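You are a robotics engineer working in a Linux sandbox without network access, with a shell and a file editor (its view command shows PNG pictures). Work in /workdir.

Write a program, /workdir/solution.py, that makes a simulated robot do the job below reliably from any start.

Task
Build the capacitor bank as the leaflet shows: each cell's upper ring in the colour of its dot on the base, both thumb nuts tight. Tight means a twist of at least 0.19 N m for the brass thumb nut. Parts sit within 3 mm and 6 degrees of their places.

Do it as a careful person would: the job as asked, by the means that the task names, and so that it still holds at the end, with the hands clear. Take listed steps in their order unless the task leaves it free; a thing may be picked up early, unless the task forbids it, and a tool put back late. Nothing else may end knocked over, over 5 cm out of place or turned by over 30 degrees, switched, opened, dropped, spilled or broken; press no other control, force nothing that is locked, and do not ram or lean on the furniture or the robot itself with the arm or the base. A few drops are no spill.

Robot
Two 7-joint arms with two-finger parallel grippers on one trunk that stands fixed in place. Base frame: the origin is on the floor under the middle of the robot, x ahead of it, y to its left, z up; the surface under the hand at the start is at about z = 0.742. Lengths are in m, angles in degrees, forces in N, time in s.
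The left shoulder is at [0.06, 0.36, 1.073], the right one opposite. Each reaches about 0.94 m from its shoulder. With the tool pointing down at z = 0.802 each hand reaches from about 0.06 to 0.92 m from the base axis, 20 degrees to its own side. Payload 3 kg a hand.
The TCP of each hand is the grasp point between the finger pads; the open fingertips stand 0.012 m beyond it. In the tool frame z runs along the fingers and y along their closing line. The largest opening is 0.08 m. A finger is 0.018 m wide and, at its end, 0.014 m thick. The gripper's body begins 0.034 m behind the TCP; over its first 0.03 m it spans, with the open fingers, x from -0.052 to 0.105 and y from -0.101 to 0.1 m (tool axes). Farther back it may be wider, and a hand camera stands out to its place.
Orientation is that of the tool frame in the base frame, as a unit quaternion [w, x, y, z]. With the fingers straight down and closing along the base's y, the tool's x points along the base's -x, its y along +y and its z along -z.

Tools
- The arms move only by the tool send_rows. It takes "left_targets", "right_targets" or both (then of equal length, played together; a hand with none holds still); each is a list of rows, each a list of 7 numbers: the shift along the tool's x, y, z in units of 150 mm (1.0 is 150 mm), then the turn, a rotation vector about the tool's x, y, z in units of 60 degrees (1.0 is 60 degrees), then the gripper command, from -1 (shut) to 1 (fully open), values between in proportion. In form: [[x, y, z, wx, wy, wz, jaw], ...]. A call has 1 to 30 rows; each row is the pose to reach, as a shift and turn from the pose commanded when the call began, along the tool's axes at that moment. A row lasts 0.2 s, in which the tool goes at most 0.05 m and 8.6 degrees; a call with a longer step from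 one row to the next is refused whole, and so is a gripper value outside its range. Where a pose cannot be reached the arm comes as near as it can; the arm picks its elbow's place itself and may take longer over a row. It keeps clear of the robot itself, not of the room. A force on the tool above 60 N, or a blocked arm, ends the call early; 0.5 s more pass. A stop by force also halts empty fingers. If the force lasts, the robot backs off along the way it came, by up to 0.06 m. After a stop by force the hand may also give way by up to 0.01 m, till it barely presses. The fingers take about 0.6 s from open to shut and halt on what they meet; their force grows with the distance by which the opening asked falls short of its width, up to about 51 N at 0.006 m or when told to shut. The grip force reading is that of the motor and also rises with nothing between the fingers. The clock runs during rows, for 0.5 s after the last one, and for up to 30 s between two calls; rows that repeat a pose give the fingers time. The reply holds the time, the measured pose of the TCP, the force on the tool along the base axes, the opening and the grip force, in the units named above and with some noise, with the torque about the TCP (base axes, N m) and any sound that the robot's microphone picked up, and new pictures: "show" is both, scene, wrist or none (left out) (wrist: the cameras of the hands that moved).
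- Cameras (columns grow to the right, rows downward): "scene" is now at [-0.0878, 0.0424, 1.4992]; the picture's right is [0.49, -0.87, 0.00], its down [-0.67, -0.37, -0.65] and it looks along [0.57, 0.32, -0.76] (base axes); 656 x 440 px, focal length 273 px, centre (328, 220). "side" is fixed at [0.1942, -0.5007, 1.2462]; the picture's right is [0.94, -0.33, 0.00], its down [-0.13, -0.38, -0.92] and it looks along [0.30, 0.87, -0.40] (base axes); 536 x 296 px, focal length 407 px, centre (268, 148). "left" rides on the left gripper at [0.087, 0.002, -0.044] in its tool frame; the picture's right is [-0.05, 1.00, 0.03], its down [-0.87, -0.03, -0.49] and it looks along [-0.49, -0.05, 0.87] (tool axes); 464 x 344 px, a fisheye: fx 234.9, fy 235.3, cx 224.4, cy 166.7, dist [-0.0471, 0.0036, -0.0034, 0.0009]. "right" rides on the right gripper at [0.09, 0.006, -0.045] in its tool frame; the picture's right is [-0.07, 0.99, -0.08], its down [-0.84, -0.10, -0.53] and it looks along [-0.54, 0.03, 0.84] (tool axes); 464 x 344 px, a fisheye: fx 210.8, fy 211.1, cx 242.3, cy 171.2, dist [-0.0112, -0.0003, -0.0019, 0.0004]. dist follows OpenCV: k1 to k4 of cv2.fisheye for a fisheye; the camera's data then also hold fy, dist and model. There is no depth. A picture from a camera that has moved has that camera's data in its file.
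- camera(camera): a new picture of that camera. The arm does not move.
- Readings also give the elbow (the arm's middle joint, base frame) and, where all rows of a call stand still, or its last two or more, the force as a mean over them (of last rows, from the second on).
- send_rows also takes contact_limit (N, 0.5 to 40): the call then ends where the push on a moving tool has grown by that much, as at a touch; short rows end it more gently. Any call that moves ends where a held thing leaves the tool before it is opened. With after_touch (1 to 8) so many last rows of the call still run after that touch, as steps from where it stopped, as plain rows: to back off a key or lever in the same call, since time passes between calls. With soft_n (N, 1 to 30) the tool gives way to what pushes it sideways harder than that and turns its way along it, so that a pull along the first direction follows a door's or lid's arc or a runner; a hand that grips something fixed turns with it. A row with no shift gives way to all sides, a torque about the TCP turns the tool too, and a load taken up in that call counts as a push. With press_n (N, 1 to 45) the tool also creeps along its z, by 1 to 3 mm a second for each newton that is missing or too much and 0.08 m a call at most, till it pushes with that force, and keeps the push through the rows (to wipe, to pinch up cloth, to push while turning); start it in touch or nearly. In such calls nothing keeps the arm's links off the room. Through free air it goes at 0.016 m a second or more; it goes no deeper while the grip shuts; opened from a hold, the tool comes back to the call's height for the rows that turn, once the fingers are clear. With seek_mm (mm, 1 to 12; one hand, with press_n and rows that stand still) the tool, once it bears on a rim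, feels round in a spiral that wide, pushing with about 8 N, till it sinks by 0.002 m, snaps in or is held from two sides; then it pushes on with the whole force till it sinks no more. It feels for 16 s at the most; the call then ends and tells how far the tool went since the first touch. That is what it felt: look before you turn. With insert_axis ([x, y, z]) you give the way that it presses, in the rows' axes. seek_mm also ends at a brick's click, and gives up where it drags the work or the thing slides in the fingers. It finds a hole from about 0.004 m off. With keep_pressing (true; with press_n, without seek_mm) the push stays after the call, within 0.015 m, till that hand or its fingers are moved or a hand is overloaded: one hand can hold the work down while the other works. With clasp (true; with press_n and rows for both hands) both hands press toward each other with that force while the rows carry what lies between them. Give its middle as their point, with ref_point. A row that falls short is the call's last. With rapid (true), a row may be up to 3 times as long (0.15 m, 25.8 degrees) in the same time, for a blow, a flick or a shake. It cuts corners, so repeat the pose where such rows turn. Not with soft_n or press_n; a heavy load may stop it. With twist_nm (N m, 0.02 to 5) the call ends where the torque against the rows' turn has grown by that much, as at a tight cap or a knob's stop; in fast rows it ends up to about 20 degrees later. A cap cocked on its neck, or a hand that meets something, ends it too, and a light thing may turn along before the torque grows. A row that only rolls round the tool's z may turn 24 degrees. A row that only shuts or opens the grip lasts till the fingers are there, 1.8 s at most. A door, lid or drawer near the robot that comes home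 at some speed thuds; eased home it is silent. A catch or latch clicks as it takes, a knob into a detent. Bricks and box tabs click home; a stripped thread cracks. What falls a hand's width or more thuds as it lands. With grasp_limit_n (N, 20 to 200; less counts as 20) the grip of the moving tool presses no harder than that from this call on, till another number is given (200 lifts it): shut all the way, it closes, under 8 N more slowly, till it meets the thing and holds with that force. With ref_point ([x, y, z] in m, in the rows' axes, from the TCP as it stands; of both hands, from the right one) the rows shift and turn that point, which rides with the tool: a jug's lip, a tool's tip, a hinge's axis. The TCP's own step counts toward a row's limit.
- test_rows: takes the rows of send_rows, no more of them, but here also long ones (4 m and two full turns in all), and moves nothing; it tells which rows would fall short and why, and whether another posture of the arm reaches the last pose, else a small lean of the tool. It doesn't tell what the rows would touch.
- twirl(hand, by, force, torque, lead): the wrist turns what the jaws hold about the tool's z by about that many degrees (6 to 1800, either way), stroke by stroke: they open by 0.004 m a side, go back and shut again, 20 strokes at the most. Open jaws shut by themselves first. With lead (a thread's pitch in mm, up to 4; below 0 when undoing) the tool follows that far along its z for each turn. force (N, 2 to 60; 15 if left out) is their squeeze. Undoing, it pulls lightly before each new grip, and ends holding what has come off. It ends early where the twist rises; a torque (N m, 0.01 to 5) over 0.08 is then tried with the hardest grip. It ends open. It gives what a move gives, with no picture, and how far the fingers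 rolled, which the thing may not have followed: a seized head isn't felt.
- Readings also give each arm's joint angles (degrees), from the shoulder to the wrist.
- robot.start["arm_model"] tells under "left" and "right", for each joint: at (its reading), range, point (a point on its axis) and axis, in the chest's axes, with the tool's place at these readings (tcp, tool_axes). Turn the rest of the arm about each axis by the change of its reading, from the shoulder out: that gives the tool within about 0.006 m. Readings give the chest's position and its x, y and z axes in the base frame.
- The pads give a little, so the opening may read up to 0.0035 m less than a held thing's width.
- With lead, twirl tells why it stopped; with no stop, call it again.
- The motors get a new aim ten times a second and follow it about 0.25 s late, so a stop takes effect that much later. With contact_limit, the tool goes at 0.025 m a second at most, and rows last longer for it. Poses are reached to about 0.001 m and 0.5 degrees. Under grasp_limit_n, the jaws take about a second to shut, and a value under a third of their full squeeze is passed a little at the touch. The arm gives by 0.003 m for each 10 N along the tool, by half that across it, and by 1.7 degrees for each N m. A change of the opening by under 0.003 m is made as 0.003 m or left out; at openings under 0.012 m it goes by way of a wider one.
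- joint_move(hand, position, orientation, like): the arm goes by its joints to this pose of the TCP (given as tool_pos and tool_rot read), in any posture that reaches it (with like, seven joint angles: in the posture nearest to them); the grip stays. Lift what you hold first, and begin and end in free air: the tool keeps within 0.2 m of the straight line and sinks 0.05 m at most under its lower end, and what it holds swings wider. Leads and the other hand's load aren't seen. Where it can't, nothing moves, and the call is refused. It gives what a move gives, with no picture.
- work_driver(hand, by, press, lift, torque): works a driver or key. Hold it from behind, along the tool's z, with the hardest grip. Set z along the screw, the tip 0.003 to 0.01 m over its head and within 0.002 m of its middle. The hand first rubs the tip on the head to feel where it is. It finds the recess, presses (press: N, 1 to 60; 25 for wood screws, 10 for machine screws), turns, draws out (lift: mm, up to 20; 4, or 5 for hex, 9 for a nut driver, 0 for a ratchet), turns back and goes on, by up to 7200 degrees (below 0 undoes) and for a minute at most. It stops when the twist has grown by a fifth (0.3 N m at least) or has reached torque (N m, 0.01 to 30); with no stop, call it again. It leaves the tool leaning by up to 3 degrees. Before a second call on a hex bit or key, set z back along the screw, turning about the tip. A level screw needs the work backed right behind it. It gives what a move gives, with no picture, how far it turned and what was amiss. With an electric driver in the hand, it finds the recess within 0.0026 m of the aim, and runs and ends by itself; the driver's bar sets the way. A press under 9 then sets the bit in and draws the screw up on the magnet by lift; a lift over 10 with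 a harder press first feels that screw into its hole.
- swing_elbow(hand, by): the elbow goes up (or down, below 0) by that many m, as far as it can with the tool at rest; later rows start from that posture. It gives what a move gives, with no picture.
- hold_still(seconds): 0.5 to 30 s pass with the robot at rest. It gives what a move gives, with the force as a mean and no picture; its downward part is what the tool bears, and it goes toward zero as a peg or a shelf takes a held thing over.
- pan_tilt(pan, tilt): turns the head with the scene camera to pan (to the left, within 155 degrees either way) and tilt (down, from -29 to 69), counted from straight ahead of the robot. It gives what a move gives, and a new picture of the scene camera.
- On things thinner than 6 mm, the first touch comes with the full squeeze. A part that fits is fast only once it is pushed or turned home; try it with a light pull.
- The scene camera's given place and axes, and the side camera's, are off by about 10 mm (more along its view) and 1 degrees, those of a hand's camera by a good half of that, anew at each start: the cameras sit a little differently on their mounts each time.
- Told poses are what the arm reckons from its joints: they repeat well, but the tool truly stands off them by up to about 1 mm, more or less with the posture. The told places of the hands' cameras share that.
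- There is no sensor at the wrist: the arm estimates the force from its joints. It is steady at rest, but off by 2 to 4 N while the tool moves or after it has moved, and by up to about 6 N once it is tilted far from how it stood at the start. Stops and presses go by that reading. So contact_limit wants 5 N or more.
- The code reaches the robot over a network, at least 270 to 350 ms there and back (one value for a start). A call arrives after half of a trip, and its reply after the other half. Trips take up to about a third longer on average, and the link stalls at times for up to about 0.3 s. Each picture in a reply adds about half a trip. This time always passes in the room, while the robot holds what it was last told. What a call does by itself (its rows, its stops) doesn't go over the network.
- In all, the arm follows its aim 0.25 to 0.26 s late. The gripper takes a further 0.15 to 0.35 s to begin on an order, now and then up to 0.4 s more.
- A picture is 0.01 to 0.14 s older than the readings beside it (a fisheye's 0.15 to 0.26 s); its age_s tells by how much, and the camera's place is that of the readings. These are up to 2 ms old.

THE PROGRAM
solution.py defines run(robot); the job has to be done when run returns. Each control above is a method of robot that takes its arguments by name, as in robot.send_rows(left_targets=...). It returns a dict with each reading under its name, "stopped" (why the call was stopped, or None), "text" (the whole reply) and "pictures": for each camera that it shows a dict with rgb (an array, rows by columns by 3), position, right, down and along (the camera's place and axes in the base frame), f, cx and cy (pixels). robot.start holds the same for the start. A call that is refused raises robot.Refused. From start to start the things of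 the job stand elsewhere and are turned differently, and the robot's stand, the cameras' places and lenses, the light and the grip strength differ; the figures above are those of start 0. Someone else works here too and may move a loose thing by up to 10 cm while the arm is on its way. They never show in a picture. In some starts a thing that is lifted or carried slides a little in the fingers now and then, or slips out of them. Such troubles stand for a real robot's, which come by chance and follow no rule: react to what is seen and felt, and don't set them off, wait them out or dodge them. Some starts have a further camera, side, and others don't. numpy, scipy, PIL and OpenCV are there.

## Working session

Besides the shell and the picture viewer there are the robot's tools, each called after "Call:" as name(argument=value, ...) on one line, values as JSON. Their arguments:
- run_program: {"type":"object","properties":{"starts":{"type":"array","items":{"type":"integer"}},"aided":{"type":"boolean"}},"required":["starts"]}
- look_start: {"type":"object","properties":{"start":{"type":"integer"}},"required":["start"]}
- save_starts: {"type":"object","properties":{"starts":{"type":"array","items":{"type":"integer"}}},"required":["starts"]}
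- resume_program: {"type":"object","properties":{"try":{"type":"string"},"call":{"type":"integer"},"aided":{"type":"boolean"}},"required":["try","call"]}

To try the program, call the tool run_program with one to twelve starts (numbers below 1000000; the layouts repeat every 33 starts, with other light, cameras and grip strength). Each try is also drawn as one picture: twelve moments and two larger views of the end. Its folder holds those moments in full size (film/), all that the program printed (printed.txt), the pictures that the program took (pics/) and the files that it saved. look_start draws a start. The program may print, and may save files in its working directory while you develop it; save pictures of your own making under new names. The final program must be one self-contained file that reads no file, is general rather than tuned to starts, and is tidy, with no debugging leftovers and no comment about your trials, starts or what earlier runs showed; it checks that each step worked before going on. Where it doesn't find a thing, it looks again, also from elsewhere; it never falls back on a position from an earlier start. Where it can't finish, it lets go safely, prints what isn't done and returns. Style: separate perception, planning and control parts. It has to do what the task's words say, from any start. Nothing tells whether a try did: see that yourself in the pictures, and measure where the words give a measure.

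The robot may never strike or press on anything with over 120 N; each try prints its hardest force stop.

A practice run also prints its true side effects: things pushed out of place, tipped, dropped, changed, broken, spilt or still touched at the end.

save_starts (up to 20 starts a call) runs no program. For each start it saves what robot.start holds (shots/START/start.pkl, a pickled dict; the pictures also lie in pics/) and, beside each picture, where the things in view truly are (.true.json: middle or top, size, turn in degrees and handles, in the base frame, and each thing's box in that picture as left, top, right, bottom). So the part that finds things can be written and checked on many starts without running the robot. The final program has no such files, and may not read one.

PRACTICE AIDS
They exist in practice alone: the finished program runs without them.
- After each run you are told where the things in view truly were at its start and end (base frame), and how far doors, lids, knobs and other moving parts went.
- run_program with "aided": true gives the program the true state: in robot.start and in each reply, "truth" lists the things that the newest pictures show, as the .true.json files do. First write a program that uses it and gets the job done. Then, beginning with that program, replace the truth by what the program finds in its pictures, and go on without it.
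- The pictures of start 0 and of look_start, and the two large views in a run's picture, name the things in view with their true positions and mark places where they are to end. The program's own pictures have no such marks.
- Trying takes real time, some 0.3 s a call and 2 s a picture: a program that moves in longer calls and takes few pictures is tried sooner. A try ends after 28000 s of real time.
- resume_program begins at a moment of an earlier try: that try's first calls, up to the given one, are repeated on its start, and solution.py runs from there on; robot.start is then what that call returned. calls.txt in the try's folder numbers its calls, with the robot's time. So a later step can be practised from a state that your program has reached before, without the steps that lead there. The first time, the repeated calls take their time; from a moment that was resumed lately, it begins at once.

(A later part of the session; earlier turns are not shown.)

```bash
cd /workdir && cat src/h_arm.py src/i_move.py; cat dev/rec.py dev/resume.py dev/o.sh dev/build.py; ls dev runs
```

```text
# ======================================================================================
# Control
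# ======================================================================================

class Arm:
    """One arm with its gripper and its camera."""

    def __init__(self, robot, side):
        self.robot, self.side = robot, side
        self.note(robot.start)
        self.kinematics = Kinematics(robot.start["arm_model"][side], np.array(robot.start["chest position"]))
        self.eye = Eye(robot.start["pictures"][side], self.tool)
        self.asked, self.asked_opening, self.parked = self.tool, MAX_OPENING, False
        self.load, self.held, self.slack = None, None, 0.0  # the part in the fingers, its pose there, how askew it was taken

    def note(self, reply):
        def reading(name):
            return np.array(reply[f"{self.side}_{name}"], float)

        self.tool = pose(reading("tool_pos"), Rotation.from_quat(np.roll(reading("tool_rot"), -1)).as_matrix())
        self.joints, self.force = np.radians(reading("joint angles")), reading("force")
        self.opening, self.stopped = float(reading("grip_width")), reply.get("stopped")
        return reply

    def call(self, control, **arguments):
        try:
            return self.note(getattr(self.robot, control)(**arguments))
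        except self.robot.Refused as refusal:
            raise Trouble(f"{control} was refused: {refusal}") from refusal

    def follow(self, poses, opening=None, **options):
        """Runs through tool poses, one a row. Tells whether it got to the end."""
        self.asked_opening = self.asked_opening if opening is None else min(opening, MAX_OPENING)
        jaw = 2 * self.asked_opening / MAX_OPENING - 1
        for start in range(0, len(poses), 30):
            path = np.array([self.asked, *poses[start:start + 30]])
            steps = inverse(self.asked) @ path[1:]
            rows = np.c_[steps[:, :3, 3] / 0.15, rotation_vector(steps[:, :3, :3]) / 60, np.full(len(steps), jaw)]
            self.call("send_rows", **{f"{self.side}_targets": rows.tolist()}, **options)
            if self.stopped:
                passed = [blend(a, b, share) for a, b in zip(path, path[1:]) for share in np.linspace(0, 1, 40)]
                self.assume(min(passed, key=lambda frame: length((frame - self.tool)[:3, 3])), "row's line" in self.stopped)
                return False
            self.assume(path[-1], self.is_at(path[-1], (1.6 + 0.15 * length(self.force)) * MM))
        return True

    def assume(self, asked, holds):
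        """Rows count from the pose last asked for, unless the robot has given that up for the measured one."""
        self.asked = asked if holds else self.tool

    def line(self, *corners, stride=0.035, opening=None, **options):
        """Goes straight from corner to corner, by one stride a row at most."""
        poses, start = [], self.asked
        for corner, most in zip(corners, np.broadcast_to(stride, len(corners))):
            step = inverse(start) @ corner
            count = 1 + int(max(length(step[:3, 3]) / most, length(rotation_vector(step[:3, :3])) / 6))
            poses, start = poses + [blend(start, corner, (k + 1) / count) for k in range(count)], corner
        return self.follow(poses + poses[-1:], opening, **options)

    def feel(self, *corners, stride=0.01, limit=10):
        """Goes slowly and stops at a touch. Tells whether it got to the end untouched."""
        return self.line(*corners, stride=stride, contact_limit=limit)

    def seek(self):
        """Bears down on the load and feels round in a spiral till it sinks."""
        self.follow([self.asked] * 3, press_n=8, seek_mm=4, insert_axis=(-self.asked[2, :3]).tolist())
        self.asked = self.tool

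    def swing(self, tool, joints):
        """Goes to a tool pose by the joints. Tells whether it got there."""
        try:
            self.call("joint_move", hand=self.side, position=tool[:3, 3].tolist(), like=np.degrees(joints).tolist(),
                      orientation=np.roll(Rotation.from_matrix(tool[:3, :3]).as_quat(), 1).tolist())
            self.assume(tool, self.is_at(tool, 2 * MM))
        except Trouble:
            path = np.linspace(self.joints, joints, 3 + int(np.degrees(abs(joints - self.joints).max()) / 5))
            self.line(*self.kinematics.forward(path[1:-1])[0], tool)
        return not self.stopped and self.is_at(tool, 0.01)

    def dropped(self):
        """Whether the fingers have shut on nothing."""
        return self.opening < 3 * MM

    def is_at(self, tool, within):
        return is_near(self.tool, tool, within)

    def set_fingers(self, opening):
        self.follow([self.asked] * 3, opening)

    def look(self):
        view = View(self.robot.camera(camera=self.side)["pictures"][self.side], self.eye, self.opening)
        self.tool = view.tool
        return view


class Mover:
    """Moves the arms about without touching anything. One arm works at a time, while the other is parked."""

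    def __init__(self, planner):
        self.planner, self.scene, self.arms = planner, planner.scene, planner.arms

    def other(self, arm):
        return self.arms[arm is self.arms[0]]

    def body(self, arm):
        """The hand with its load, as balls in the tool's frame."""
        load = [moved_balls(arm.held, self.scene.shapes[arm.load.kind].balls)] if arm.load else []
        return np.vstack([PALM, finger_balls(arm.opening)] + load)

    def travel(self, arm, stop):
        for tool, joints in self.planner.route(arm, stop, self.body(arm), arm.load):
            arm.parked = False
            if not arm.swing(tool, joints):
                raise Trouble(f"the {arm.side} arm stopped on its way: {arm.stopped}")

    def park(self, arm):
        if not arm.parked:
            self.travel(arm, self.planner.parking(arm))
            arm.parked = True

    def go(self, arm, stop):
        self.park(self.other(arm))
        self.travel(arm, stop)

    def go_over(self, arm, tool):
        self.go(arm, self.planner.standoff(arm, tool, self.body(arm), arm.load))

    @staticmethod
    def descend(arm, tool):
        """From a standoff across to over a pose, and warily down to it."""
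        arm.feel(shifted(tool, (arm.asked - tool)[2, 3] * Z), tool)
        if arm.stopped and not arm.dropped():
            arm.feel(tool, stride=5 * MM)
        if arm.stopped or not arm.is_at(tool, 4 * MM):
            raise Trouble(f"the {arm.side} hand did not get down: {arm.stopped}")

    def ascend(self, arm):
        """Up off a part or with it, and across to a standoff."""
        clear = shifted(arm.asked, 0.025 * (Z if arm.load else way_out(arm.tool)))
        tool, _ = self.planner.standoff(arm, clear, self.body(arm), arm.load)
        arm.line(clear, shifted(clear, (tool - clear)[2, 3] * Z), tool, stride=[0.008, 0.025, 0.025])


# ======================================================================================
# The job: looking round
# ======================================================================================

ROUGH_BASE_TOP = 0.756
SURVEY_PLACES = ([(-0.05, -0.12), (-0.3, -0.12), (-0.32, 0.05), (-0.3, 0.2), (-0.05, 0.1)],
                 [(0.15, -0.12), (0.36, -0.12), (0.36, 0.04), (0.34, 0.19), (0.15, 0.1)])


class Lookout:
    """Takes the hand cameras to where they see what has to be known."""

    def __init__(self, mover):
        self.mover, self.planner, self.scene, self.arms = mover, mover.planner, mover.scene, mover.arms

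    def look_round(self, arm, stops):
        views = []
        for stop in stops:
            try:
                self.mover.go(arm, stop)
            except Trouble as trouble:
                print(f"left out a view: {trouble}")
                continue
            arm.follow([arm.asked] * (1 if arm.asked_opening == MAX_OPENING else 4), MAX_OPENING)
            views.append(arm.look())
        return views

    def find_the_base(self, middle):
        """Looks from high up round a rough guess."""
        left, right = self.arms
        right.parked = right.swing(*self.planner.parking(right))
        for x, y, z, pitch in ((0.03, 0, 0.3, -5), (0.03, 0, 0.3, 15), (-0.03, -0.08, 0.32, 0), (-0.03, 0.06, 0.32, 0), (-0.06, 0, 0.22, 20)):
            reach = middle + [x, y, z] - left.kinematics.shoulder
            tool = pose(left.kinematics.shoulder + reach * min(1, 0.68 / length(reach)), tool_rotation(heading(reach) / 2, pitch))
            if left.swing(tool, left.kinematics.solve(tool[None])[0][0]) and left.follow([tool]):
                found = find_base(left.look(), middle, 0.4)
                if found:
                    return found
        raise Trouble("the base was not found")

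    def calibrate(self, arm, base_known):
        views = []
        for count in (8, 5, 5):
            views += self.look_round(arm, self.planner.calibration_stops(arm, count))
            found = calibrate(arm.eye, views, self.scene.base, self.scene.scale, base_known)
            if found:
                return found
        raise Trouble(f"the {arm.side} camera could not be calibrated")

    def overview(self, arm, places):
        stops = (stop for x, y in places for stop in self.planner.views_of(arm, carry(self.scene.mat, [x, y, 0]), 0.09, 0.28, 1))
        return self.look_round(arm, stops)

    def survey(self):
        """Calibrates each hand's camera on the base's dots, and looks over that hand's half of the bench."""
        scene, (left, right) = self.scene, self.arms
        scene.begin(*self.find_the_base(scene.base[:3, 3]))
        scene.begin(*self.calibrate(left, False))
        views = self.overview(left, SURVEY_PLACES[0])
        self.calibrate(right, True)
        for arm, places in itertools.islice(itertools.cycle(zip(self.arms, SURVEY_PLACES)), 1, 4):
            views += self.overview(arm, places)
            if scene.find_fixtures(views):
                break
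        scene.find_missing(views, scene.area)
        scene.add_board()

    def free_arm(self, point):
        return min(self.arms, key=lambda arm: (bool(arm.load), length((point - arm.kinematics.shoulder)[:2]) + 0.15 * arm.parked))

    def review(self, point):
        """Looks anew at what lies round a point, from several sides."""
        arm, point = self.free_arm(point), np.r_[point[:2], self.scene.bench]
        views = self.look_round(arm, self.planner.views_of(arm, point, 0.12, 0.25, 4))
        if len(views) > 1:
            self.scene.review(views, self.scene.around(point, 0.22), [arm.load for arm in self.arms])

    def search(self, slots):
        """Looks over the bench till there is a part for one of these slots."""
        for x, y in itertools.chain(*SURVEY_PLACES):
            if not any(self.scene.loose(slot.kind) for slot in slots):
                self.review(carry(self.scene.mat, [x, y, 0]))

    def inspect(self, slot, part):
        """Measures from two sides how a part sits, and counts it as built in if it sits right."""
        scene, reach = self.scene, max(SIZES[part.kind][0] * self.scene.unit / 2, 0.06)
        point = np.r_[part.frame[:2, 3], scene.base[2, 3] + 0.04]
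        arm = min(self.arms, key=lambda arm: (bool(arm.load), arm.parked))
        views = scene.see_bank(self.look_round(arm, self.planner.views_of(arm, point, reach, 0.13, 2)))
        seen = scene.see_placed(part, slot.pose(scene), views) if views else None
        if seen is None:
            raise Trouble(f"the {slot.name} is not to be seen in its place")
        part.frame = seen
        trace("note", slot.name, np.array(slot.miss(scene, seen)) * [1e3, 1e3, 1], (inverse(slot.pose(scene)) @ seen)[:3, 3] * 1e3)
        if not slot.fits(scene, part):
            raise Trouble(f"the {slot.name} does not sit right")
        slot.part, part.built_in = part, True




# ---- dev recorder ----
import pickle as _pk, contextlib as _cl, time as _time, sys as _sys, traceback as _tb
np.set_printoptions(suppress=True, precision=2, linewidth=200)
LOG = []; TRACE = []; _NOW = [0]; _LAST = [0]; LIMIT = 2200; CALLS = 1100; _SEEN = set()
def trace(tag, *a):
    if tag == 'note': print(f'   [{len(LOG)-1}]', *[round(x, 1) if isinstance(x, float) else x.round(1) if isinstance(x, np.ndarray) else x for x in a]); return
    if tag == 'state':
        J = a[0]; S = J.scene; p = J.plan; slots = sum(J.steps, [])
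        TRACE.append((len(LOG)-1, tag, dict(base=S.base, scale=S.scale, mat=S.mat, bench=S.bench, area=(S.area.x, S.area.y),
            fixtures={k: (s.frame, s.half, s.round, s.holes) for k, s in S.fixtures.items()}, parts=[(q.kind, q.frame, q.built_in) for q in S.parts],
            slots=[s.part and S.parts.index(s.part) for s in slots], arms=[(r.eye.correction, r.parked, r.asked, r.asked_opening, r.load and S.parts.index(r.load), r.held, r.slack) for r in J.arms],
            plan=p and p.arm.load and (J.arms.index(p.arm), p.grip.tool, p.grip.width, p.grip.final, p.take, p.leave, p.slot and slots.index(p.slot), p.tries))))
        if _NOW[0] > LIMIT or len(LOG) > CALLS: raise Trouble('dev limit')
        return
    if tag == 'plan':
        if a[0] is _LAST[0]: return
        _LAST[0] = a[0]
        p = a[0]; print(f'   [{len(LOG)-1}] t={_NOW[0]:.0f} cost {p.cost:.1f} at {p.part.frame[:3,3]*1e3} tilt {angle_between(p.take[:3,2],-Z):.0f}/{angle_between(p.leave[:3,2],-Z):.0f} grip {p.grip.tool[:3,3]*1e3}')
        TRACE.append((len(LOG)-1, tag, p.part.kind, p.take, p.leave, p.grip.tool, p.slot and p.slot.name)); return
    kind, shape, guess, frame, views, screens, support, sure = a
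    v = views[0]; R = v.tool[:3, :3].T if tag == 'held' else np.eye(3)
    print(f'      [{len(LOG)-1}] ~{tag} {kind} d {(R@(frame-guess)[:3,3]*1e3).round(1)} r {(R@rotation_vector(frame[:3,:3]@guess[:3,:3].T)).round(1)} sup {support:.2f} {sure:.2f}')
    TRACE.append((len(LOG)-1, tag, kind, guess, frame, [(s.frame, s.half, s.round, s.holes) for s in screens], support, shape.unit / MM, v.eye.correction))
class _Rec:
    def __init__(s, robot): s._r = robot; s.start = robot.start; s.Refused = robot.Refused; LOG.append(('start', {}, robot.start))
    def __getattr__(s, name):
        f = getattr(s._r, name)
        def call(**kw):
            try: r = f(**kw)
            except s.Refused as e:
                LOG.append((name, kw, {'refused': str(e)})); print(f'   [{len(LOG)-1}] {name} REFUSED {e}'); raise
            LOG.append((name, kw, r)); _NOW[0] = r.get('clock', _NOW[0])
            if r.get('stopped') and 'as was asked' not in r['stopped']: print(f'   [{len(LOG)-1}] {name} STOP {r["stopped"].split("; the commanded")[0]}')
            for k in r:
                if not k.startswith(('left_', 'right_', 'chest', 'head', 'left joints', 'right joints', 'taken', 'stopped')) and k not in ('text', 'clock', 'truth', 'pictures') and (k, str(r[k])) not in _SEEN: _SEEN.add((k, str(r[k]))); print(f'   [{len(LOG)-1}] KEY {k}: {r[k]}')
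            return r
        return call
_run = run
def run(robot):
    try:
        with open('out.txt', 'w', buffering=1) as f, _cl.redirect_stdout(f):
            try: _run(_Rec(robot))
            except Exception: _tb.print_exc(file=f)
            print('cpu', round(_time.process_time(), 1))
    finally: _pk.dump(LOG, open('log.pkl', 'wb')); _pk.dump(TRACE, open('trace.pkl', 'wb'))
    print(''.join(open('out.txt').readlines()[-2:])[-250:])
"""resume.py run idx [calls] [extra..] : builds solution.py that goes on from the state saved at call idx of that run"""
import sys,pickle,base64,zlib,subprocess,numpy as np,copy,os
run,idx=sys.argv[1],int(sys.argv[2]); calls=int(sys.argv[3]) if len(sys.argv)>3 else 1100
L=pickle.load(open(f'/workdir/runs/{run}/log.pkl','rb')); T=pickle.load(open(f'/workdir/runs/{run}/trace.pkl','rb'))
D=[t[2] for t in T if t[1]=='state' and t[0]==idx][-1]
st=copy.deepcopy(L[0][2]); st.pop('truth',0)
for p in st['pictures'].values(): p['rgb']=p['rgb']*0
last=[r for n,k,r in L[:idx+1] if 'left_tool_pos' in r][-1]; last={k:v for k,v in last.items() if k.startswith(('left_','right_'))}
blob=base64.b64encode(zlib.compress(pickle.dumps((st,last,D))))
open('/workdir/dev/_resume.py','w').write(open('/workdir/dev/restore.py').read()+f'''
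import pickle as _p, base64 as _b, zlib as _z
_ST, _READ, _D = _p.loads(_z.decompress(_b.b64decode({blob!r})))
_init = Job.__init__
def _resumed(self, robot):
    robot.start = _ST; LOG[0] = ('start', {{}}, _ST); _init(self, robot)
    for r in self.arms: r.note(_READ)
    restore(self, _D); globals()['CALLS'] = {calls}; globals()['LIMIT'] = 1e9
Job.__init__ = _resumed
Lookout.survey = lambda self: None
''')
subprocess.run(['python3','/workdir/dev/build.py','_resume']+sys.argv[4:]+['rec'])
#!/bin/bash
# [A=1] o.sh run from to : compact log lines (A=1: with the fits)
if [ -z "$A" ]; then F='~'; else F='~~~~'; fi
grep -v "$F" /workdir/runs/$1/out.txt | sed -n "${2:-1},${3:-9999}p" | sed 's/  */ /g; s/\[ /[/g; s/ \]/]/g; s/base base/base/; s/\([ []\)-\?0\. /\10 /g; s/\([ []\)-\?0\. /\10 /g; s/\([ []\)-\?0\.\]/\10]/g' | cut -c1-${W:-130}
import sys,glob
parts=sorted(glob.glob('/workdir/src/*.py'))+['/workdir/dev/'+a+'.py' for a in sys.argv[1:]]
open('/workdir/solution.py','w').write(''.join(open(p).read() for p in parts).rstrip('\n')+'\n')
open('/workdir/dev/sol.py','w').write(''.join(open(p).read() for p in sorted(glob.glob('/workdir/src/*.py'))))
dev:
ba0.py
ba1.py
build.py
cal004.npy
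cam0.py
dimfit.py
dims.py
dots0.py
e1.py
e2.py
e3.py
e4.py
ed.py
exp1.py
exp2.py
kin0.py
lib0.py
linkcases.pkl
linkcases3.pkl
linkfit.py
linkfit2.py
linkfit3.py
linkfit4.py
mock.py
mont.py
o.sh
off.py
peck.npy
peck.py
plot.py
quiet.py
rec.py
rect.py
restore.py
resume.py
rough.py
show.py
sol.py
survey0.py
tfind.py
tperc.py
tplan.py
truth.py

runs:
003_start0
004_start0
006_start4
007_start4
008_start4
009_start0
009_start24
009_start28
009_start7
010_start11
010_start13
010_start17
010_start21
010_start26
010_start3
010_start30
010_start6
011_start0
011_start11
011_start17
012_start0
012_start13
012_start6
013_start1
013_start10
013_start12
013_start2
013_start26
013_start5
013_start8
013_start9
014_start12
015_start14
015_start15
015_start16
015_start18
015_start19
015_start20
```

```bash
cd /workdir && export OMP_NUM_THREADS=1 OPENBLAS_NUM_THREADS=1 && python3 dev/build.py rec && cat dev/tperc.py | head -60; cat dev/off.py; cat dev/restore.py
```

```text
from show import *
import time
for st in (12,26,1,9):
    L,E,V,T=load_t(f'013_start{st}'); sc=[t[7] for t in T if t[1]=='see'][0]; base=None; slots={s.name:s for s in sum(leaflet_steps(),[])}; n=0
    for k,t in enumerate(T):
        if t[1]=='plan': plan=t
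        if t[1]=='base' and t[6]>.5: base=t[4]
        if t[1]=='see' and T[k-1][1]=='base' and T[k-1][0]==t[0] and n<5:
            n+=1; S=Scene(pose(np.r_[base[:2,3],[x for x in T if x[1]=='base'][0][3][2,3]],turn(Z,heading(base[:3,0]))),sc); S.fixtures={}; vs=[V[i] for i in sorted(V) if i<=t[0]][-2:]; part=Part(t[2],t[3]); S.parts=[part]; slot=slots[plan[6]]
            vs=S.find_bank(vs); a=S.see_part(part,slot.pose(S),vs,SEATED,FINE); b=[S.see_part(part,g,vs,FREE,FINE) for g in (part.frame,shifted(slot.pose(S),4*MM*Z))]; c=S.see_part(part,shifted(slot.pose(S),-4*MM*Z),vs,SEATED,FINE)
            f=S.see_placed(part,slot.pose(S),vs); print(st,t[0],slot.name,'flat %.2f free %.2f %.2f wrong %.2f'%(a[0],b[0][0],b[1][0],c[0]),(np.array(slot.miss(S,f))*[1e3,1e3,1]).round(1),(np.array(slot.miss(S,b[0][1]))*[1e3,1e3,1]).round(1))
        if t[1]=='held' and t[2]=='cell' and t[6]<.4 and T[k-1][1]=='see':
            S=Scene(base,sc); S.fixtures={}; part=Part('cell',T[k-1][3]); sq=inverse(plan[5]); axes=sq[:3,2],(inverse(plan[3])@part.frame)[:3,2]; sl=angle_between(*axes); h=pose(rotation=turn(unit(np.cross(*axes)),.7*sl))@sq
            import sol; sol.trace=lambda *a:print('   sup',a[7]); h2=S.see_held(part,h,sl,V[t[0]]); sol.trace=lambda *a:0; print('skew',sl,h[:3,2],None if h2 is None else h2[:3,2])
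import sys,pickle,glob,numpy as np
sys.path.insert(0,'/workdir/dev')
from sol import *
from truth import truth
np.set_printoptions(suppress=True, precision=4, linewidth=200)
def tool_of(r,side):
    return pose(r[side+'_tool_pos'],Rotation.from_quat(np.roll(r[side+'_tool_rot'],-1)).as_matrix())
def load(run):
    L=pickle.load(open(f'/workdir/runs/{run}/log.pkl','rb'))
    st=L[0][2]
    E={s:Eye(st['pictures'][s],tool_of(st,s)) for s in('left','right')}
    V={}; W={'left':.08,'right':.08}
    for i,(n,kw,r) in enumerate(L):
        for s in W:
            if s+'_grip_width' in r: W[s]=r[s+'_grip_width']
        if n=='camera' and kw['camera'] in E:
            s=kw['camera']; V[i]=View(r['pictures'][s],E[s],W[s]); V[i].side=s; V[i].i=i
    return L,E,V
import os
SURVEYS=sorted([os.path.basename(r) for r in glob.glob('/workdir/runs/009*')+glob.glob('/workdir/runs/010*')],key=lambda r:int(r.split('start')[1]))
def survey(run,redo=False):
    L,E,V=load(run); vs=list(V.values()); st=L[0][2]; f=f'/workdir/runs/{run}/cal.pkl'
    if redo or not os.path.exists(f):
        sc=st['pictures']['scene']; aim=sc['position']+sc['along']*(.756-sc['position'][2])/sc['along'][2]
        b=find_base(vs[0],aim,.4); out={}
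        for side in E:
            b=calibrate(E[side],[v for v in vs[1:] if v.side==side][:8],*b,side=='right'); out[side]=(b,E[side].correction)
        pickle.dump(out,open(f,'wb'))
    out=pickle.load(open(f,'rb'))
    for s in E: E[s].correction=out[s][1]
    return L,E,vs,out


def restore(J, D):
    S = J.scene; S.begin(D['base'], D['scale']); S.mat, S.bench = D['mat'], D['bench']; S.area = Area(S.mat, *D['area'])
    S.fixtures = {k: Solid(*v) for k, v in D['fixtures'].items()}; S.parts = [Part(*p) for p in D['parts']]; slots = sum(J.steps, [])
    for s, i in zip(slots, D['slots']): s.part = None if i is None else S.parts[i]
    for r, d in zip(J.arms, D['arms']):
        r.eye.correction, r.parked, r.asked, r.asked_opening, i, r.held, r.slack = d; r.load = None if i is None else S.parts[i]
    if D['plan']:
        i, tool, width, final, take, leave, slot, tries = D['plan']; r = J.arms[i]
        J.plan = Transfer(0, r, r.load, Grip(tool, width, 0, final), take, leave, None if slot is None else slots[slot], tries)
```

Call:
run_program(starts=[14,15,16,18,19,20], aided=true)

```text
start 14: the program ran to its end; ended at 2256 s after 839 calls; force stops 0; side effects: none; picture: runs/016_start14/film.png
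truly, at the start (base frame, m): blue cell middle [0.643, 0.458, 0.746], turned 103.0 degrees; blue cell middle [0.458, 0.313, 0.771], turned 155.0 degrees; blue cell middle [0.539, 0.363, 0.771], turned 152.0 degrees; blue cell middle [0.474, 0.465, 0.746], turned -25.0 degrees; blue cell middle [0.801, 0.457, 0.746], turned 157.0 degrees; blue cell middle [0.591, 0.283, 0.771], turned 58.0 degrees; copper link middle [0.479, -0.192, 0.747], turned -78.0 degrees; copper link middle [0.53, -0.187, 0.747], turned 97.0 degrees; copper link middle [0.575, -0.191, 0.747], turned -89.0 degrees; copper link middle [0.63, -0.181, 0.747], turned 109.0 degrees; copper link middle [0.674, -0.184, 0.747], turned 121.0 degrees; cell frame middle [0.508, 0.104, 0.734], turned -93.0 degrees; clamp bar middle [0.426, 0.06, 0.734], turned -85.0 degrees; red terminal post middle [0.695, -0.083, 0.74], turned 159.0 degrees; black terminal post middle [0.459, -0.314, 0.74], turned 119.0 degrees; brass thumb nut middle [0.585, -0.29, 0.736], turned 8.0 degrees
truly, at the end (base frame, m): blue cell middle [0.634, 0.019, 0.781], turned 123.0 degrees; blue cell middle [0.614, -0.015, 0.781], turned -104.0 degrees; blue cell middle [0.694, 0.121, 0.781], turned 161.0 degrees; blue cell middle [0.715, 0.156, 0.781], turned 2.0 degrees; blue cell middle [0.674, 0.087, 0.781], turned -100.0 degrees; blue cell middle [0.654, 0.053, 0.781], turned 99.0 degrees; copper link middle [0.705, 0.138, 0.746], turned -121.0 degrees; copper link middle [0.664, 0.07, 0.746], turned 59.0 degrees; copper link middle [0.624, 0.001, 0.746], turned 59.0 degrees; copper link middle [0.644, 0.036, 0.816], turned -121.0 degrees; copper link middle [0.684, 0.104, 0.816], turned -120.0 degrees; cell frame middle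 [0.664, 0.07, 0.763], turned -121.0 degrees; clamp bar middle [0.656, 0.072, 0.841], turned -117.0 degrees; red terminal post middle [0.716, 0.156, 0.824], turned 127.0 degrees; black terminal post middle [0.612, -0.016, 0.825], turned -14.0 degrees; brass thumb nut middle [0.595, -0.046, 0.829], turned -56.0 degrees
not done: left thumb nut
cpu 325.1

start 15: the program ran to its end; ended at 2403 s after 923 calls; force stops 0; side effects: bank nut1 was turned back after it was tightened; picture: runs/016_start15/film.png
truly, at the start (base frame, m): blue cell middle [0.338, 0.364, 0.762], turned 160.0 degrees; blue cell middle [0.435, 0.327, 0.79], turned 37.0 degrees; blue cell middle [0.52, 0.394, 0.79], turned 88.0 degrees; blue cell middle [0.699, 0.438, 0.762], turned 28.0 degrees; blue cell middle [0.319, 0.282, 0.762], turned 92.0 degrees; blue cell middle [0.59, 0.31, 0.79], turned 51.0 degrees; copper link middle [0.362, -0.173, 0.76], turned 109.0 degrees; copper link middle [0.407, -0.178, 0.76], turned -73.0 degrees; copper link middle [0.457, -0.175, 0.76], turned -99.0 degrees; copper link middle [0.509, -0.169, 0.76], turned -72.0 degrees; copper link middle [0.558, -0.163, 0.76], turned -90.0 degrees; cell frame middle [0.419, 0.09, 0.748], turned -90.0 degrees; clamp bar middle [0.349, 0.072, 0.747], turned -90.0 degrees; red terminal post middle [0.499, -0.268, 0.755], turned 131.0 degrees; black terminal post middle [0.539, -0.337, 0.755], turned 49.0 degrees; brass thumb nut middle [0.621, -0.169, 0.75], turned 108.0 degrees
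truly, at the end (base frame, m): blue cell middle [0.528, 0.112, 0.801], turned 39.0 degrees; blue cell middle [0.525, -0.023, 0.801], turned 178.0 degrees; blue cell middle [0.529, 0.158, 0.801], turned 180.0 degrees; blue cell middle [0.526, 0.022, 0.801], turned -125.0 degrees; blue cell middle [0.532, 0.203, 0.802], turned -77.0 degrees; blue cell middle [0.527, 0.067, 0.801], turned 158.0 degrees; copper link middle [0.526, 0.045, 0.841], turned 88.0 degrees; copper link middle [0.528, 0.135, 0.841], turned -92.0 degrees; copper link middle [0.525, -0.001, 0.761], turned -92.0 degrees; copper link middle [0.53, 0.18, 0.761], turned -92.0 degrees; copper link middle [0.528, 0.09, 0.761], turned -92.0 degrees; cell frame middle [0.528, 0.09, 0.78], turned -92.0 degrees; clamp bar middle [0.554, 0.094, 0.87], turned -81.0 degrees; red terminal post middle [0.536, 0.206, 0.852], turned 125.0 degrees; black terminal post middle [0.525, -0.022, 0.85], turned 61.0 degrees; brass thumb nut middle [0.523, -0.063, 0.86], turned 6.0 degrees
not done: left thumb nut
cpu 362.2

start 16: the program ran to its end; ended at 2294 s after 1159 calls; force stops 0; side effects: none; picture: runs/016_start16/film.png
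truly, at the start (base frame, m): blue cell middle [0.7, 0.596, 0.768], turned -170.0 degrees; blue cell middle [0.579, 0.447, 0.795], turned 55.0 degrees; blue cell middle [0.665, 0.509, 0.795], turned -50.0 degrees; blue cell middle [0.915, 0.474, 0.768], turned 2.0 degrees; blue cell middle [0.502, 0.389, 0.768], turned 47.0 degrees; blue cell middle [0.73, 0.424, 0.795], turned 143.0 degrees; copper link middle [0.612, -0.068, 0.766], turned -116.0 degrees; copper link middle [0.665, -0.071, 0.766], turned 75.0 degrees; copper link middle [0.715, -0.074, 0.766], turned 87.0 degrees; copper link middle [0.761, -0.077, 0.766], turned -105.0 degrees; copper link middle [0.81, -0.079, 0.766], turned 95.0 degrees; cell frame middle [0.619, 0.192, 0.754], turned -85.0 degrees; clamp bar middle [0.547, 0.136, 0.754], turned -88.0 degrees; red terminal post middle [0.835, 0.156, 0.761], turned -139.0 degrees; black terminal post middle [0.697, -0.187, 0.761], turned -139.0 degrees; brass thumb nut middle [0.541, -0.086, 0.756], turned -138.0 degrees
truly, at the end (base frame, m): blue cell middle [0.732, 0.137, 0.807], turned -162.0 degrees; blue cell middle [0.738, 0.093, 0.807], turned -176.0 degrees; blue cell middle [0.726, 0.181, 0.807], turned -77.0 degrees; blue cell middle [0.706, 0.314, 0.807], turned -159.0 degrees; blue cell middle [0.719, 0.225, 0.807], turned 50.0 degrees; blue cell middle [0.712, 0.269, 0.807], turned -44.0 degrees; copper link middle [0.722, 0.203, 0.768], turned -81.0 degrees; copper link middle [0.735, 0.114, 0.768], turned 99.0 degrees; copper link middle [0.709, 0.291, 0.768], turned -82.0 degrees; copper link middle [0.716, 0.246, 0.846], turned -82.0 degrees; copper link middle [0.728, 0.159, 0.846], turned 99.0 degrees; cell frame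 middle [0.722, 0.203, 0.786], turned -82.0 degrees; clamp bar middle [0.547, 0.136, 0.754], turned -88.0 degrees; red terminal post middle [0.701, 0.321, 0.856], turned 10.0 degrees; black terminal post middle [0.738, 0.093, 0.855], turned 76.0 degrees; brass thumb nut middle [0.541, -0.086, 0.756], turned -138.0 degrees
not done: red post, clamp bar, left thumb nut, right thumb nut
cpu 368.8

start 18: the program ran to its end; ended at 1626 s after 621 calls; force stops 0; side effects: none; picture: runs/016_start18/film.png
truly, at the start (base frame, m): blue cell middle [0.886, 0.254, 0.757], turned 43.0 degrees; blue cell middle [0.578, 0.234, 0.783], turned -77.0 degrees; blue cell middle [0.674, 0.267, 0.783], turned -8.0 degrees; blue cell middle [0.5, 0.237, 0.757], turned -27.0 degrees; blue cell middle [0.719, 0.336, 0.757], turned 74.0 degrees; blue cell middle [0.71, 0.173, 0.783], turned 52.0 degrees; copper link middle [0.415, -0.227, 0.756], turned 70.0 degrees; copper link middle [0.458, -0.244, 0.756], turned -109.0 degrees; copper link middle [0.51, -0.257, 0.756], turned -102.0 degrees; copper link middle [0.559, -0.258, 0.756], turned 78.0 degrees; copper link middle [0.602, -0.271, 0.756], turned -104.0 degrees; cell frame middle [0.513, 0.007, 0.745], turned -98.0 degrees; clamp bar middle [0.443, 0.074, 0.744], turned -95.0 degrees; red terminal post middle [0.393, -0.318, 0.751], turned 135.0 degrees; black terminal post middle [0.677, -0.301, 0.751], turned 166.0 degrees; brass thumb nut middle [0.684, -0.39, 0.747], turned 10.0 degrees
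truly, at the end (base frame, m): blue cell middle [0.629, -0.014, 0.794], turned 133.0 degrees; blue cell middle [0.617, -0.053, 0.794], turned -139.0 degrees; blue cell middle [0.591, -0.134, 0.794], turned 46.0 degrees; blue cell middle [0.603, -0.094, 0.794], turned 23.0 degrees; blue cell middle [0.655, 0.067, 0.794], turned -104.0 degrees; blue cell middle [0.643, 0.027, 0.794], turned 46.0 degrees; copper link middle [0.597, -0.115, 0.757], turned 72.0 degrees; copper link middle [0.649, 0.047, 0.757], turned -107.0 degrees; copper link middle [0.623, -0.034, 0.757], turned -108.0 degrees; copper link middle [0.609, -0.073, 0.832], turned 72.0 degrees; copper link middle [0.636, 0.007, 0.832], turned -108.0 degrees; cell frame middle [0.623, -0.034, 0.775], turned -108.0 degrees; clamp bar middle [0.623, -0.034, 0.839], turned -107.0 degrees; red terminal post middle [0.655, 0.067, 0.84], turned 124.0 degrees; black terminal post middle [0.591, -0.135, 0.839], turned 60.0 degrees; brass thumb nut middle [0.58, -0.171, 0.849], turned 50.0 degrees
the bank is built
cpu 246.9

start 19: the program ran to its end; ended at 2233 s after 1105 calls; force stops 0; side effects: none; picture: runs/016_start19/film.png
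truly, at the start (base frame, m): blue cell middle [0.476, 0.582, 0.749], turned -167.0 degrees; blue cell middle [0.38, 0.379, 0.776], turned 90.0 degrees; blue cell middle [0.442, 0.467, 0.776], turned -27.0 degrees; blue cell middle [0.697, 0.455, 0.749], turned 29.0 degrees; blue cell middle [0.405, 0.549, 0.749], turned 98.0 degrees; blue cell middle [0.531, 0.409, 0.776], turned 0.0 degrees; copper link middle [0.34, -0.108, 0.746], turned 107.0 degrees; copper link middle [0.386, -0.096, 0.746], turned -56.0 degrees; copper link middle [0.436, -0.084, 0.746], turned -82.0 degrees; copper link middle [0.486, -0.075, 0.746], turned 91.0 degrees; copper link middle [0.536, -0.061, 0.746], turned 69.0 degrees; cell frame middle [0.403, 0.147, 0.735], turned 100.0 degrees; clamp bar middle [0.326, 0.142, 0.734], turned -74.0 degrees; red terminal post middle [0.4, -0.23, 0.742], turned 8.0 degrees; black terminal post middle [0.649, -0.217, 0.742], turned -29.0 degrees; brass thumb nut middle [0.482, -0.199, 0.737], turned -98.0 degrees
truly, at the end (base frame, m): blue cell middle [0.5, 0.106, 0.788], turned 12.0 degrees; blue cell middle [0.481, 0.24, 0.788], turned 59.0 degrees; blue cell middle [0.507, 0.062, 0.788], turned 98.0 degrees; blue cell middle [0.474, 0.284, 0.788], turned -51.0 degrees; blue cell middle [0.488, 0.195, 0.788], turned 152.0 degrees; blue cell middle [0.494, 0.151, 0.788], turned -18.0 degrees; copper link middle [0.484, 0.217, 0.827], turned 98.0 degrees; copper link middle [0.503, 0.084, 0.748], turned 99.0 degrees; copper link middle [0.497, 0.128, 0.827], turned -83.0 degrees; copper link middle [0.477, 0.262, 0.748], turned 99.0 degrees; copper link middle [0.491, 0.173, 0.748], turned 99.0 degrees; cell frame middle [0.49, 0.173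, 0.767], turned 98.0 degrees; clamp bar middle [0.29, 0.334, 0.734], turned -81.0 degrees; red terminal post middle [0.474, 0.284, 0.836], turned 178.0 degrees; black terminal post middle [0.508, 0.063, 0.836], turned -118.0 degrees; brass thumb nut middle [0.482, -0.199, 0.737], turned -98.0 degrees
not done: clamp bar, left thumb nut, right thumb nut
cpu 326.4

start 20: the program ran to its end; ended at 2115 s after 1112 calls; force stops 0; side effects: bank post black on the floor; picture: runs/016_start20/film.png
truly, at the start (base frame, m): blue cell middle [0.325, 0.692, 0.765], turned 0.0 degrees; blue cell middle [0.42, 0.641, 0.788], turned 84.0 degrees; blue cell middle [0.481, 0.712, 0.788], turned -86.0 degrees; blue cell middle [0.645, 0.756, 0.765], turned -174.0 degrees; blue cell middle [0.493, 0.792, 0.765], turned -70.0 degrees; blue cell middle [0.553, 0.653, 0.788], turned -140.0 degrees; copper link middle [0.476, 0.133, 0.766], turned -97.0 degrees; copper link middle [0.529, 0.129, 0.766], turned 77.0 degrees; copper link middle [0.577, 0.121, 0.766], turned -81.0 degrees; copper link middle [0.632, 0.125, 0.766], turned 117.0 degrees; copper link middle [0.692, 0.116, 0.766], turned -116.0 degrees; cell frame middle [0.471, 0.355, 0.753], turned -74.0 degrees; clamp bar middle [0.382, 0.365, 0.752], turned -88.0 degrees; red terminal post middle [0.375, 0.166, 0.759], turned 14.0 degrees; black terminal post middle [0.763, 0.09, 0.759], turned -10.0 degrees; brass thumb nut middle [0.455, 0.01, 0.755], turned -20.0 degrees
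truly, at the end (base frame, m): blue cell middle [0.522, 0.506, 0.799], turned -41.0 degrees; blue cell middle [0.583, 0.321, 0.799], turned -162.0 degrees; blue cell middle [0.535, 0.469, 0.799], turned -37.0 degrees; blue cell middle [0.571, 0.357, 0.799], turned 77.0 degrees; blue cell middle [0.546, 0.432, 0.799], turned 27.0 degrees; blue cell middle [0.559, 0.394, 0.799], turned -87.0 degrees; copper link middle [0.54, 0.451, 0.833], turned -72.0 degrees; copper link middle [0.565, 0.375, 0.833], turned 108.0 degrees; copper link middle [0.528, 0.488, 0.764], turned 108.0 degrees; copper link middle [0.577, 0.339, 0.764], turned 108.0 degrees; copper link middle [0.552, 0.414, 0.764], turned -72.0 degrees; cell frame middle [0.552, 0.413, 0.781], turned -72.0 degrees; clamp bar middle [0.382, 0.365, 0.752], turned -88.0 degrees; red terminal post middle [0.522, 0.506, 0.841], turned -117.0 degrees; black terminal post middle [0.286, 0.34, 0.016], turned 127.0 degrees; brass thumb nut middle [0.455, 0.01, 0.755], turned -20.0 degrees
not done: black post, clamp bar, left thumb nut, right thumb nut
cpu 413.5
```

```bash
cd /workdir && W=150 dev/o.sh 016_start18 | head -150
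```

```text
right hand: link to lower link 2
 [84] t=116 cost 0.2 at [509.98 -256.84 756.4] tilt 0/0 grip [0 0 9.28]
 [91] grip 19.1 19.9 14.0
 [100] sink [0.4 0.2 -0.1] False miss [2.1 2.8 1.5]
 [101] KEY the right tool went since the first touch: [-0.0034, 0.0021, -0.0002]
 [103] sink [-2.8 2.5 -0.3] True miss [3.9 3.1 1.4]
 [108] sink [1. 1. 4.7] True miss [1.6 4.7 0.2]
 [109] KEY the right tool went since the first touch: [-0.0018, -0.0109, -0.004]
 [111] sink [-1.2 -9.8 0.8] True miss [9.8 0.5 0.3]
 [116] sink [0.7 1. 3.7] True miss [0.7 4.2 0.5]
 [117] KEY the right tool went since the first touch: [0.0022, -0.0003, -0.0035]
 [119] sink [2.9 0.9 0.2] False miss [1.3 0.4 0.2]
 [127] lower link 2 [0.9 0 0] [0.8 0.4 0]
right hand: link to lower link 1
 [127] t=256 cost 1.1 at [457.22 -244.06 756.85] tilt 10/10 grip [0 0 10.66]
 [134] grip 19.1 19.9 14.0
 [143] sink [0 0.2 -0.2] False miss [0.5 -0.3 0.2]
 [151] lower link 1 [0.6 0 0] [0.5 -0.4 0]
left hand: link to lower link 3
 [151] t=306 cost 1.4 at [414.38 -227.27 756.61] tilt 10/10 grip [0 0 10.66]
 [159] grip 19.1 19.9 14.0
 [168] sink [0.4 -0.5 -0.1] False miss [1.1 -0.2 0.3]
 [176] lower link 3 [0.5 0 0.1] [-0.1 0.4 0]
left hand: frame to cell frame
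 [176] t=360 cost 0.2 at [512.36 7.51 744.67] tilt 0/0 grip [0 0 8.97]
 [183] grip 50.2 50.4 14.0
 [192] sink [0.3 0.1 73.8] False miss [0.3 73.8 0.1]
 [194] sink [0 -0.6 0.5] False miss [0.9 -0.3 0.1]
 [202] cell frame [0.6 0 0.1] [0.6 -0.1 0]
left hand: cell to cell 5
 [202] t=411 cost 2.9 at [499.04 236.88 757.76] tilt 35/55 grip [-1.64 0 17.26]
 [209] grip 34.5 35.2 14.0
 [218] sink [0.8 0.2 0.1] False miss [0.6 0.1 0.1]
 [226] cell 5 [1.4 3. 3.2] [-0.8 1.2 2.]
trouble: the cell 5 does not sit right
 [245] cell 5 [1.8 0 0] [1.7 -0.6 0]
left hand: cell to a free spot
 [245] t=509 cost 7.6 at [884.12 254.21 757.76] tilt 18/18 grip [-1.93 0 -0.52]
 [253] grip 34.2 35.2 14.0
right hand: cell to cell 3
 [261] t=581 cost 3.8 at [509.8 -2.67 757.76] tilt 27/65 grip [1.81 0 0.85]
 [269] grip 34.2 35.2 10.0
 [278] sink [0.2 -0.4 0.5] False miss [0.8 0.8 0.3]
 [286] cell 3 [0.7 0 0] [0.7 0.3 0]
left hand: cell to a free spot
 [286] t=650 cost 11.0 at [717.89 336.96 757.76] tilt 21/0 grip [0 21.06 0]
 [294] grip 63.8 65.5 14.0
right hand: cell to cell 1
 [301] t=724 cost 3.8 at [515.86 67.08 757.76] tilt 45/45 grip [-1.41 0 27.6]
 [309] grip 34.2 35.2 14.0
 [319] sink [0.5 0.6 0.1] False miss [0.7 0.2 0.5]
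 [327] cell 1 [0.2 0 0] [-0.1 -0.2 0]
right hand: cell to cell 4
 [327] t=790 cost 0.4 at [577.3 234.17 783.56] tilt 0/0 grip [0 0 -20.14]
 [334] grip 34.8 35.2 14.0
 [343] sink [0.3 0.4 0.6] False miss [0.6 0.4 0.1]
 [351] cell 4 [0.1 0 0] [0 0 0]
right hand: cell to cell 2
 [351] t=850 cost 0.8 at [710.26 174.22 779.41] tilt 15/15 grip [0.52 0 -28.12]
 [358] grip 34.5 35.2 14.0
 [367] sink [0.2 0.1 0.5] False miss [0.7 0.3 0.2]
 [375] cell 2 [0.2 0 0] [-0.2 -0.1 0]
left hand: cell to cell 6
 [375] t=905 cost 1.0 at [672.65 267.63 783.24] tilt 5/5 grip [-0.17 0 -18.11]
 [383] grip 35.1 35.2 14.0
 [392] sink [-0.3 0.1 0.6] False miss [1.1 1.1 0.6]
 [400] cell 6 [3.8 2.3 5.9] [3.7 0.4 -0.5]
trouble: the cell 6 does not sit right
 [420] cell 6 [0.6 0 0] [0.2 0.6 0]
right hand: link to upper link 2
 [420] t=999 cost 0.6 at [558.92 -258.51 757.09] tilt 0/0 grip [0 0 9.28]
 [427] grip 19.1 19.9 10.0
 [436] sink [0.7 0.6 0.5] False miss [0.2 0.5 1.]
 [444] upper link 2 [0.2 0 0.6] [-0.2 0 0]
right hand: link to upper link 1
 [444] t=1043 cost 0.2 at [600.97 -270.93 757.56] tilt 0/0 grip [0 0 9.28]
 [451] grip 19.1 19.9 14.0
 [460] sink [0.5 0.7 0.7] False miss [1. 0.2 0.2]
 [468] upper link 1 [0.5 0 0] [0 0.5 0]
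right hand: black post to black post
 [468] t=1087 cost 0.0 at [676.78 -301.41 751.21] tilt 0/0 grip [0 0 7.97]
 [475] grip 8.7 9.9 14.0
 [484] sink [0.5 -0.2 1.4] False miss [0.6 1.5 2.1]
 [492] black post [0.3 0 0] [0.3 0.1 0]
left hand: red post to red post
 [492] t=1136 cost 0.4 at [392.57 -318.04 751.21] tilt 0/0 grip [0 0 7.97]
 [500] grip 9.0 9.9 14.0
 [509] sink [0.4 0.1 -0.1] False miss [3.7 0.3 7.5]
 [517] red post [0.6 0 0] [-0.3 -0.5 0]
left hand: bar to clamp bar
 [517] t=1189 cost 0.6 at [442.27 74.95 744.16] tilt 0/0 grip [14. 0 9.47]
 [524] grip 27.5 28.2 14.0
 [534] sink [0.6 -0.4 9.] False miss [1.2 9.8 0.2]
 [536] sink [0.6 -0.2 -0.2] False miss [1.7 0 0.1]
 [544] clamp bar [0.5 0 0.2] [0.1 0.5 0]
left hand: nut to left thumb nut
 [544] t=1238 cost 0.0 at [351.32 -243.81 746.68] tilt 0/0 grip [0 0 10.49]
 [551] grip 25.2 26.2 14.0
 [560] nut on [-0.4 0.2 9.5] [0.5 -0.2 -0.7]
 [561] KEY fingers rolled: 1080.0
 [561] KEY strokes: 7
 [561] twirl [-2.4 0.4 9.9] [0.5 -0.4 0.3] 0.0
 [563] twirl STOP the arm was blocked (forearm on something outside)
 [563] KEY the left forearm leant on something, up to 18 N: 
 [563] KEY stops so far: 1
 [563] KEY fingers rolled: 171.0
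 [563] KEY strokes: 2
 [563] twirl [-1.8 -0.5 8.4] [-0.4 0.1 -0.1] 0.0
 [565] KEY the left forearm leant on something, up to 20 N: 
 [571] left thumb nut [0 2.8 1.6] [0 0 2.4]
trouble: the left thumb nut does not sit right
 [590] left thumb nut [0.6 2.3 0.4] [0.5 0.2 2.2]
right hand: nut to right thumb nut
 [590] t=1402 cost 0.4 at [683.53 -390.64 746.68] tilt 0/0 grip [0 0 10.49]
 [598] grip 24.9 26.2 14.0
 [600] t=1428 cost 0.0 at [685.59 -388.83 887.87] tilt 0/3 grip [-1.58 -0.19 12.24]
 [607] nut on [0.2 -0.6 5.5] [0.5 0.4 -2.]
 [608] KEY fingers rolled: 1000.0
 [608] twirl [0.2 0 3.2] [1.1 2.2 -1.6] 0.0
 [610] KEY fingers rolled: 900.0
 [610] KEY strokes: 6
 [610] twirl [-5.2 -4.3 2.4] [0.7 1.5 -1.3] 0.1
 [612] twirl STOP the twist at the wrist rose to the torque asked for
 [612] KEY fingers rolled: 169.0
 [612] KEY strokes: 3
 [612] twirl [-5. -2.6 1.7] [1.5 3.1 -1.8] 0.0
 [620] right thumb nut [0.7 0 0] [0.4 0.6 0]
the bank is built
cpu 246.9
```

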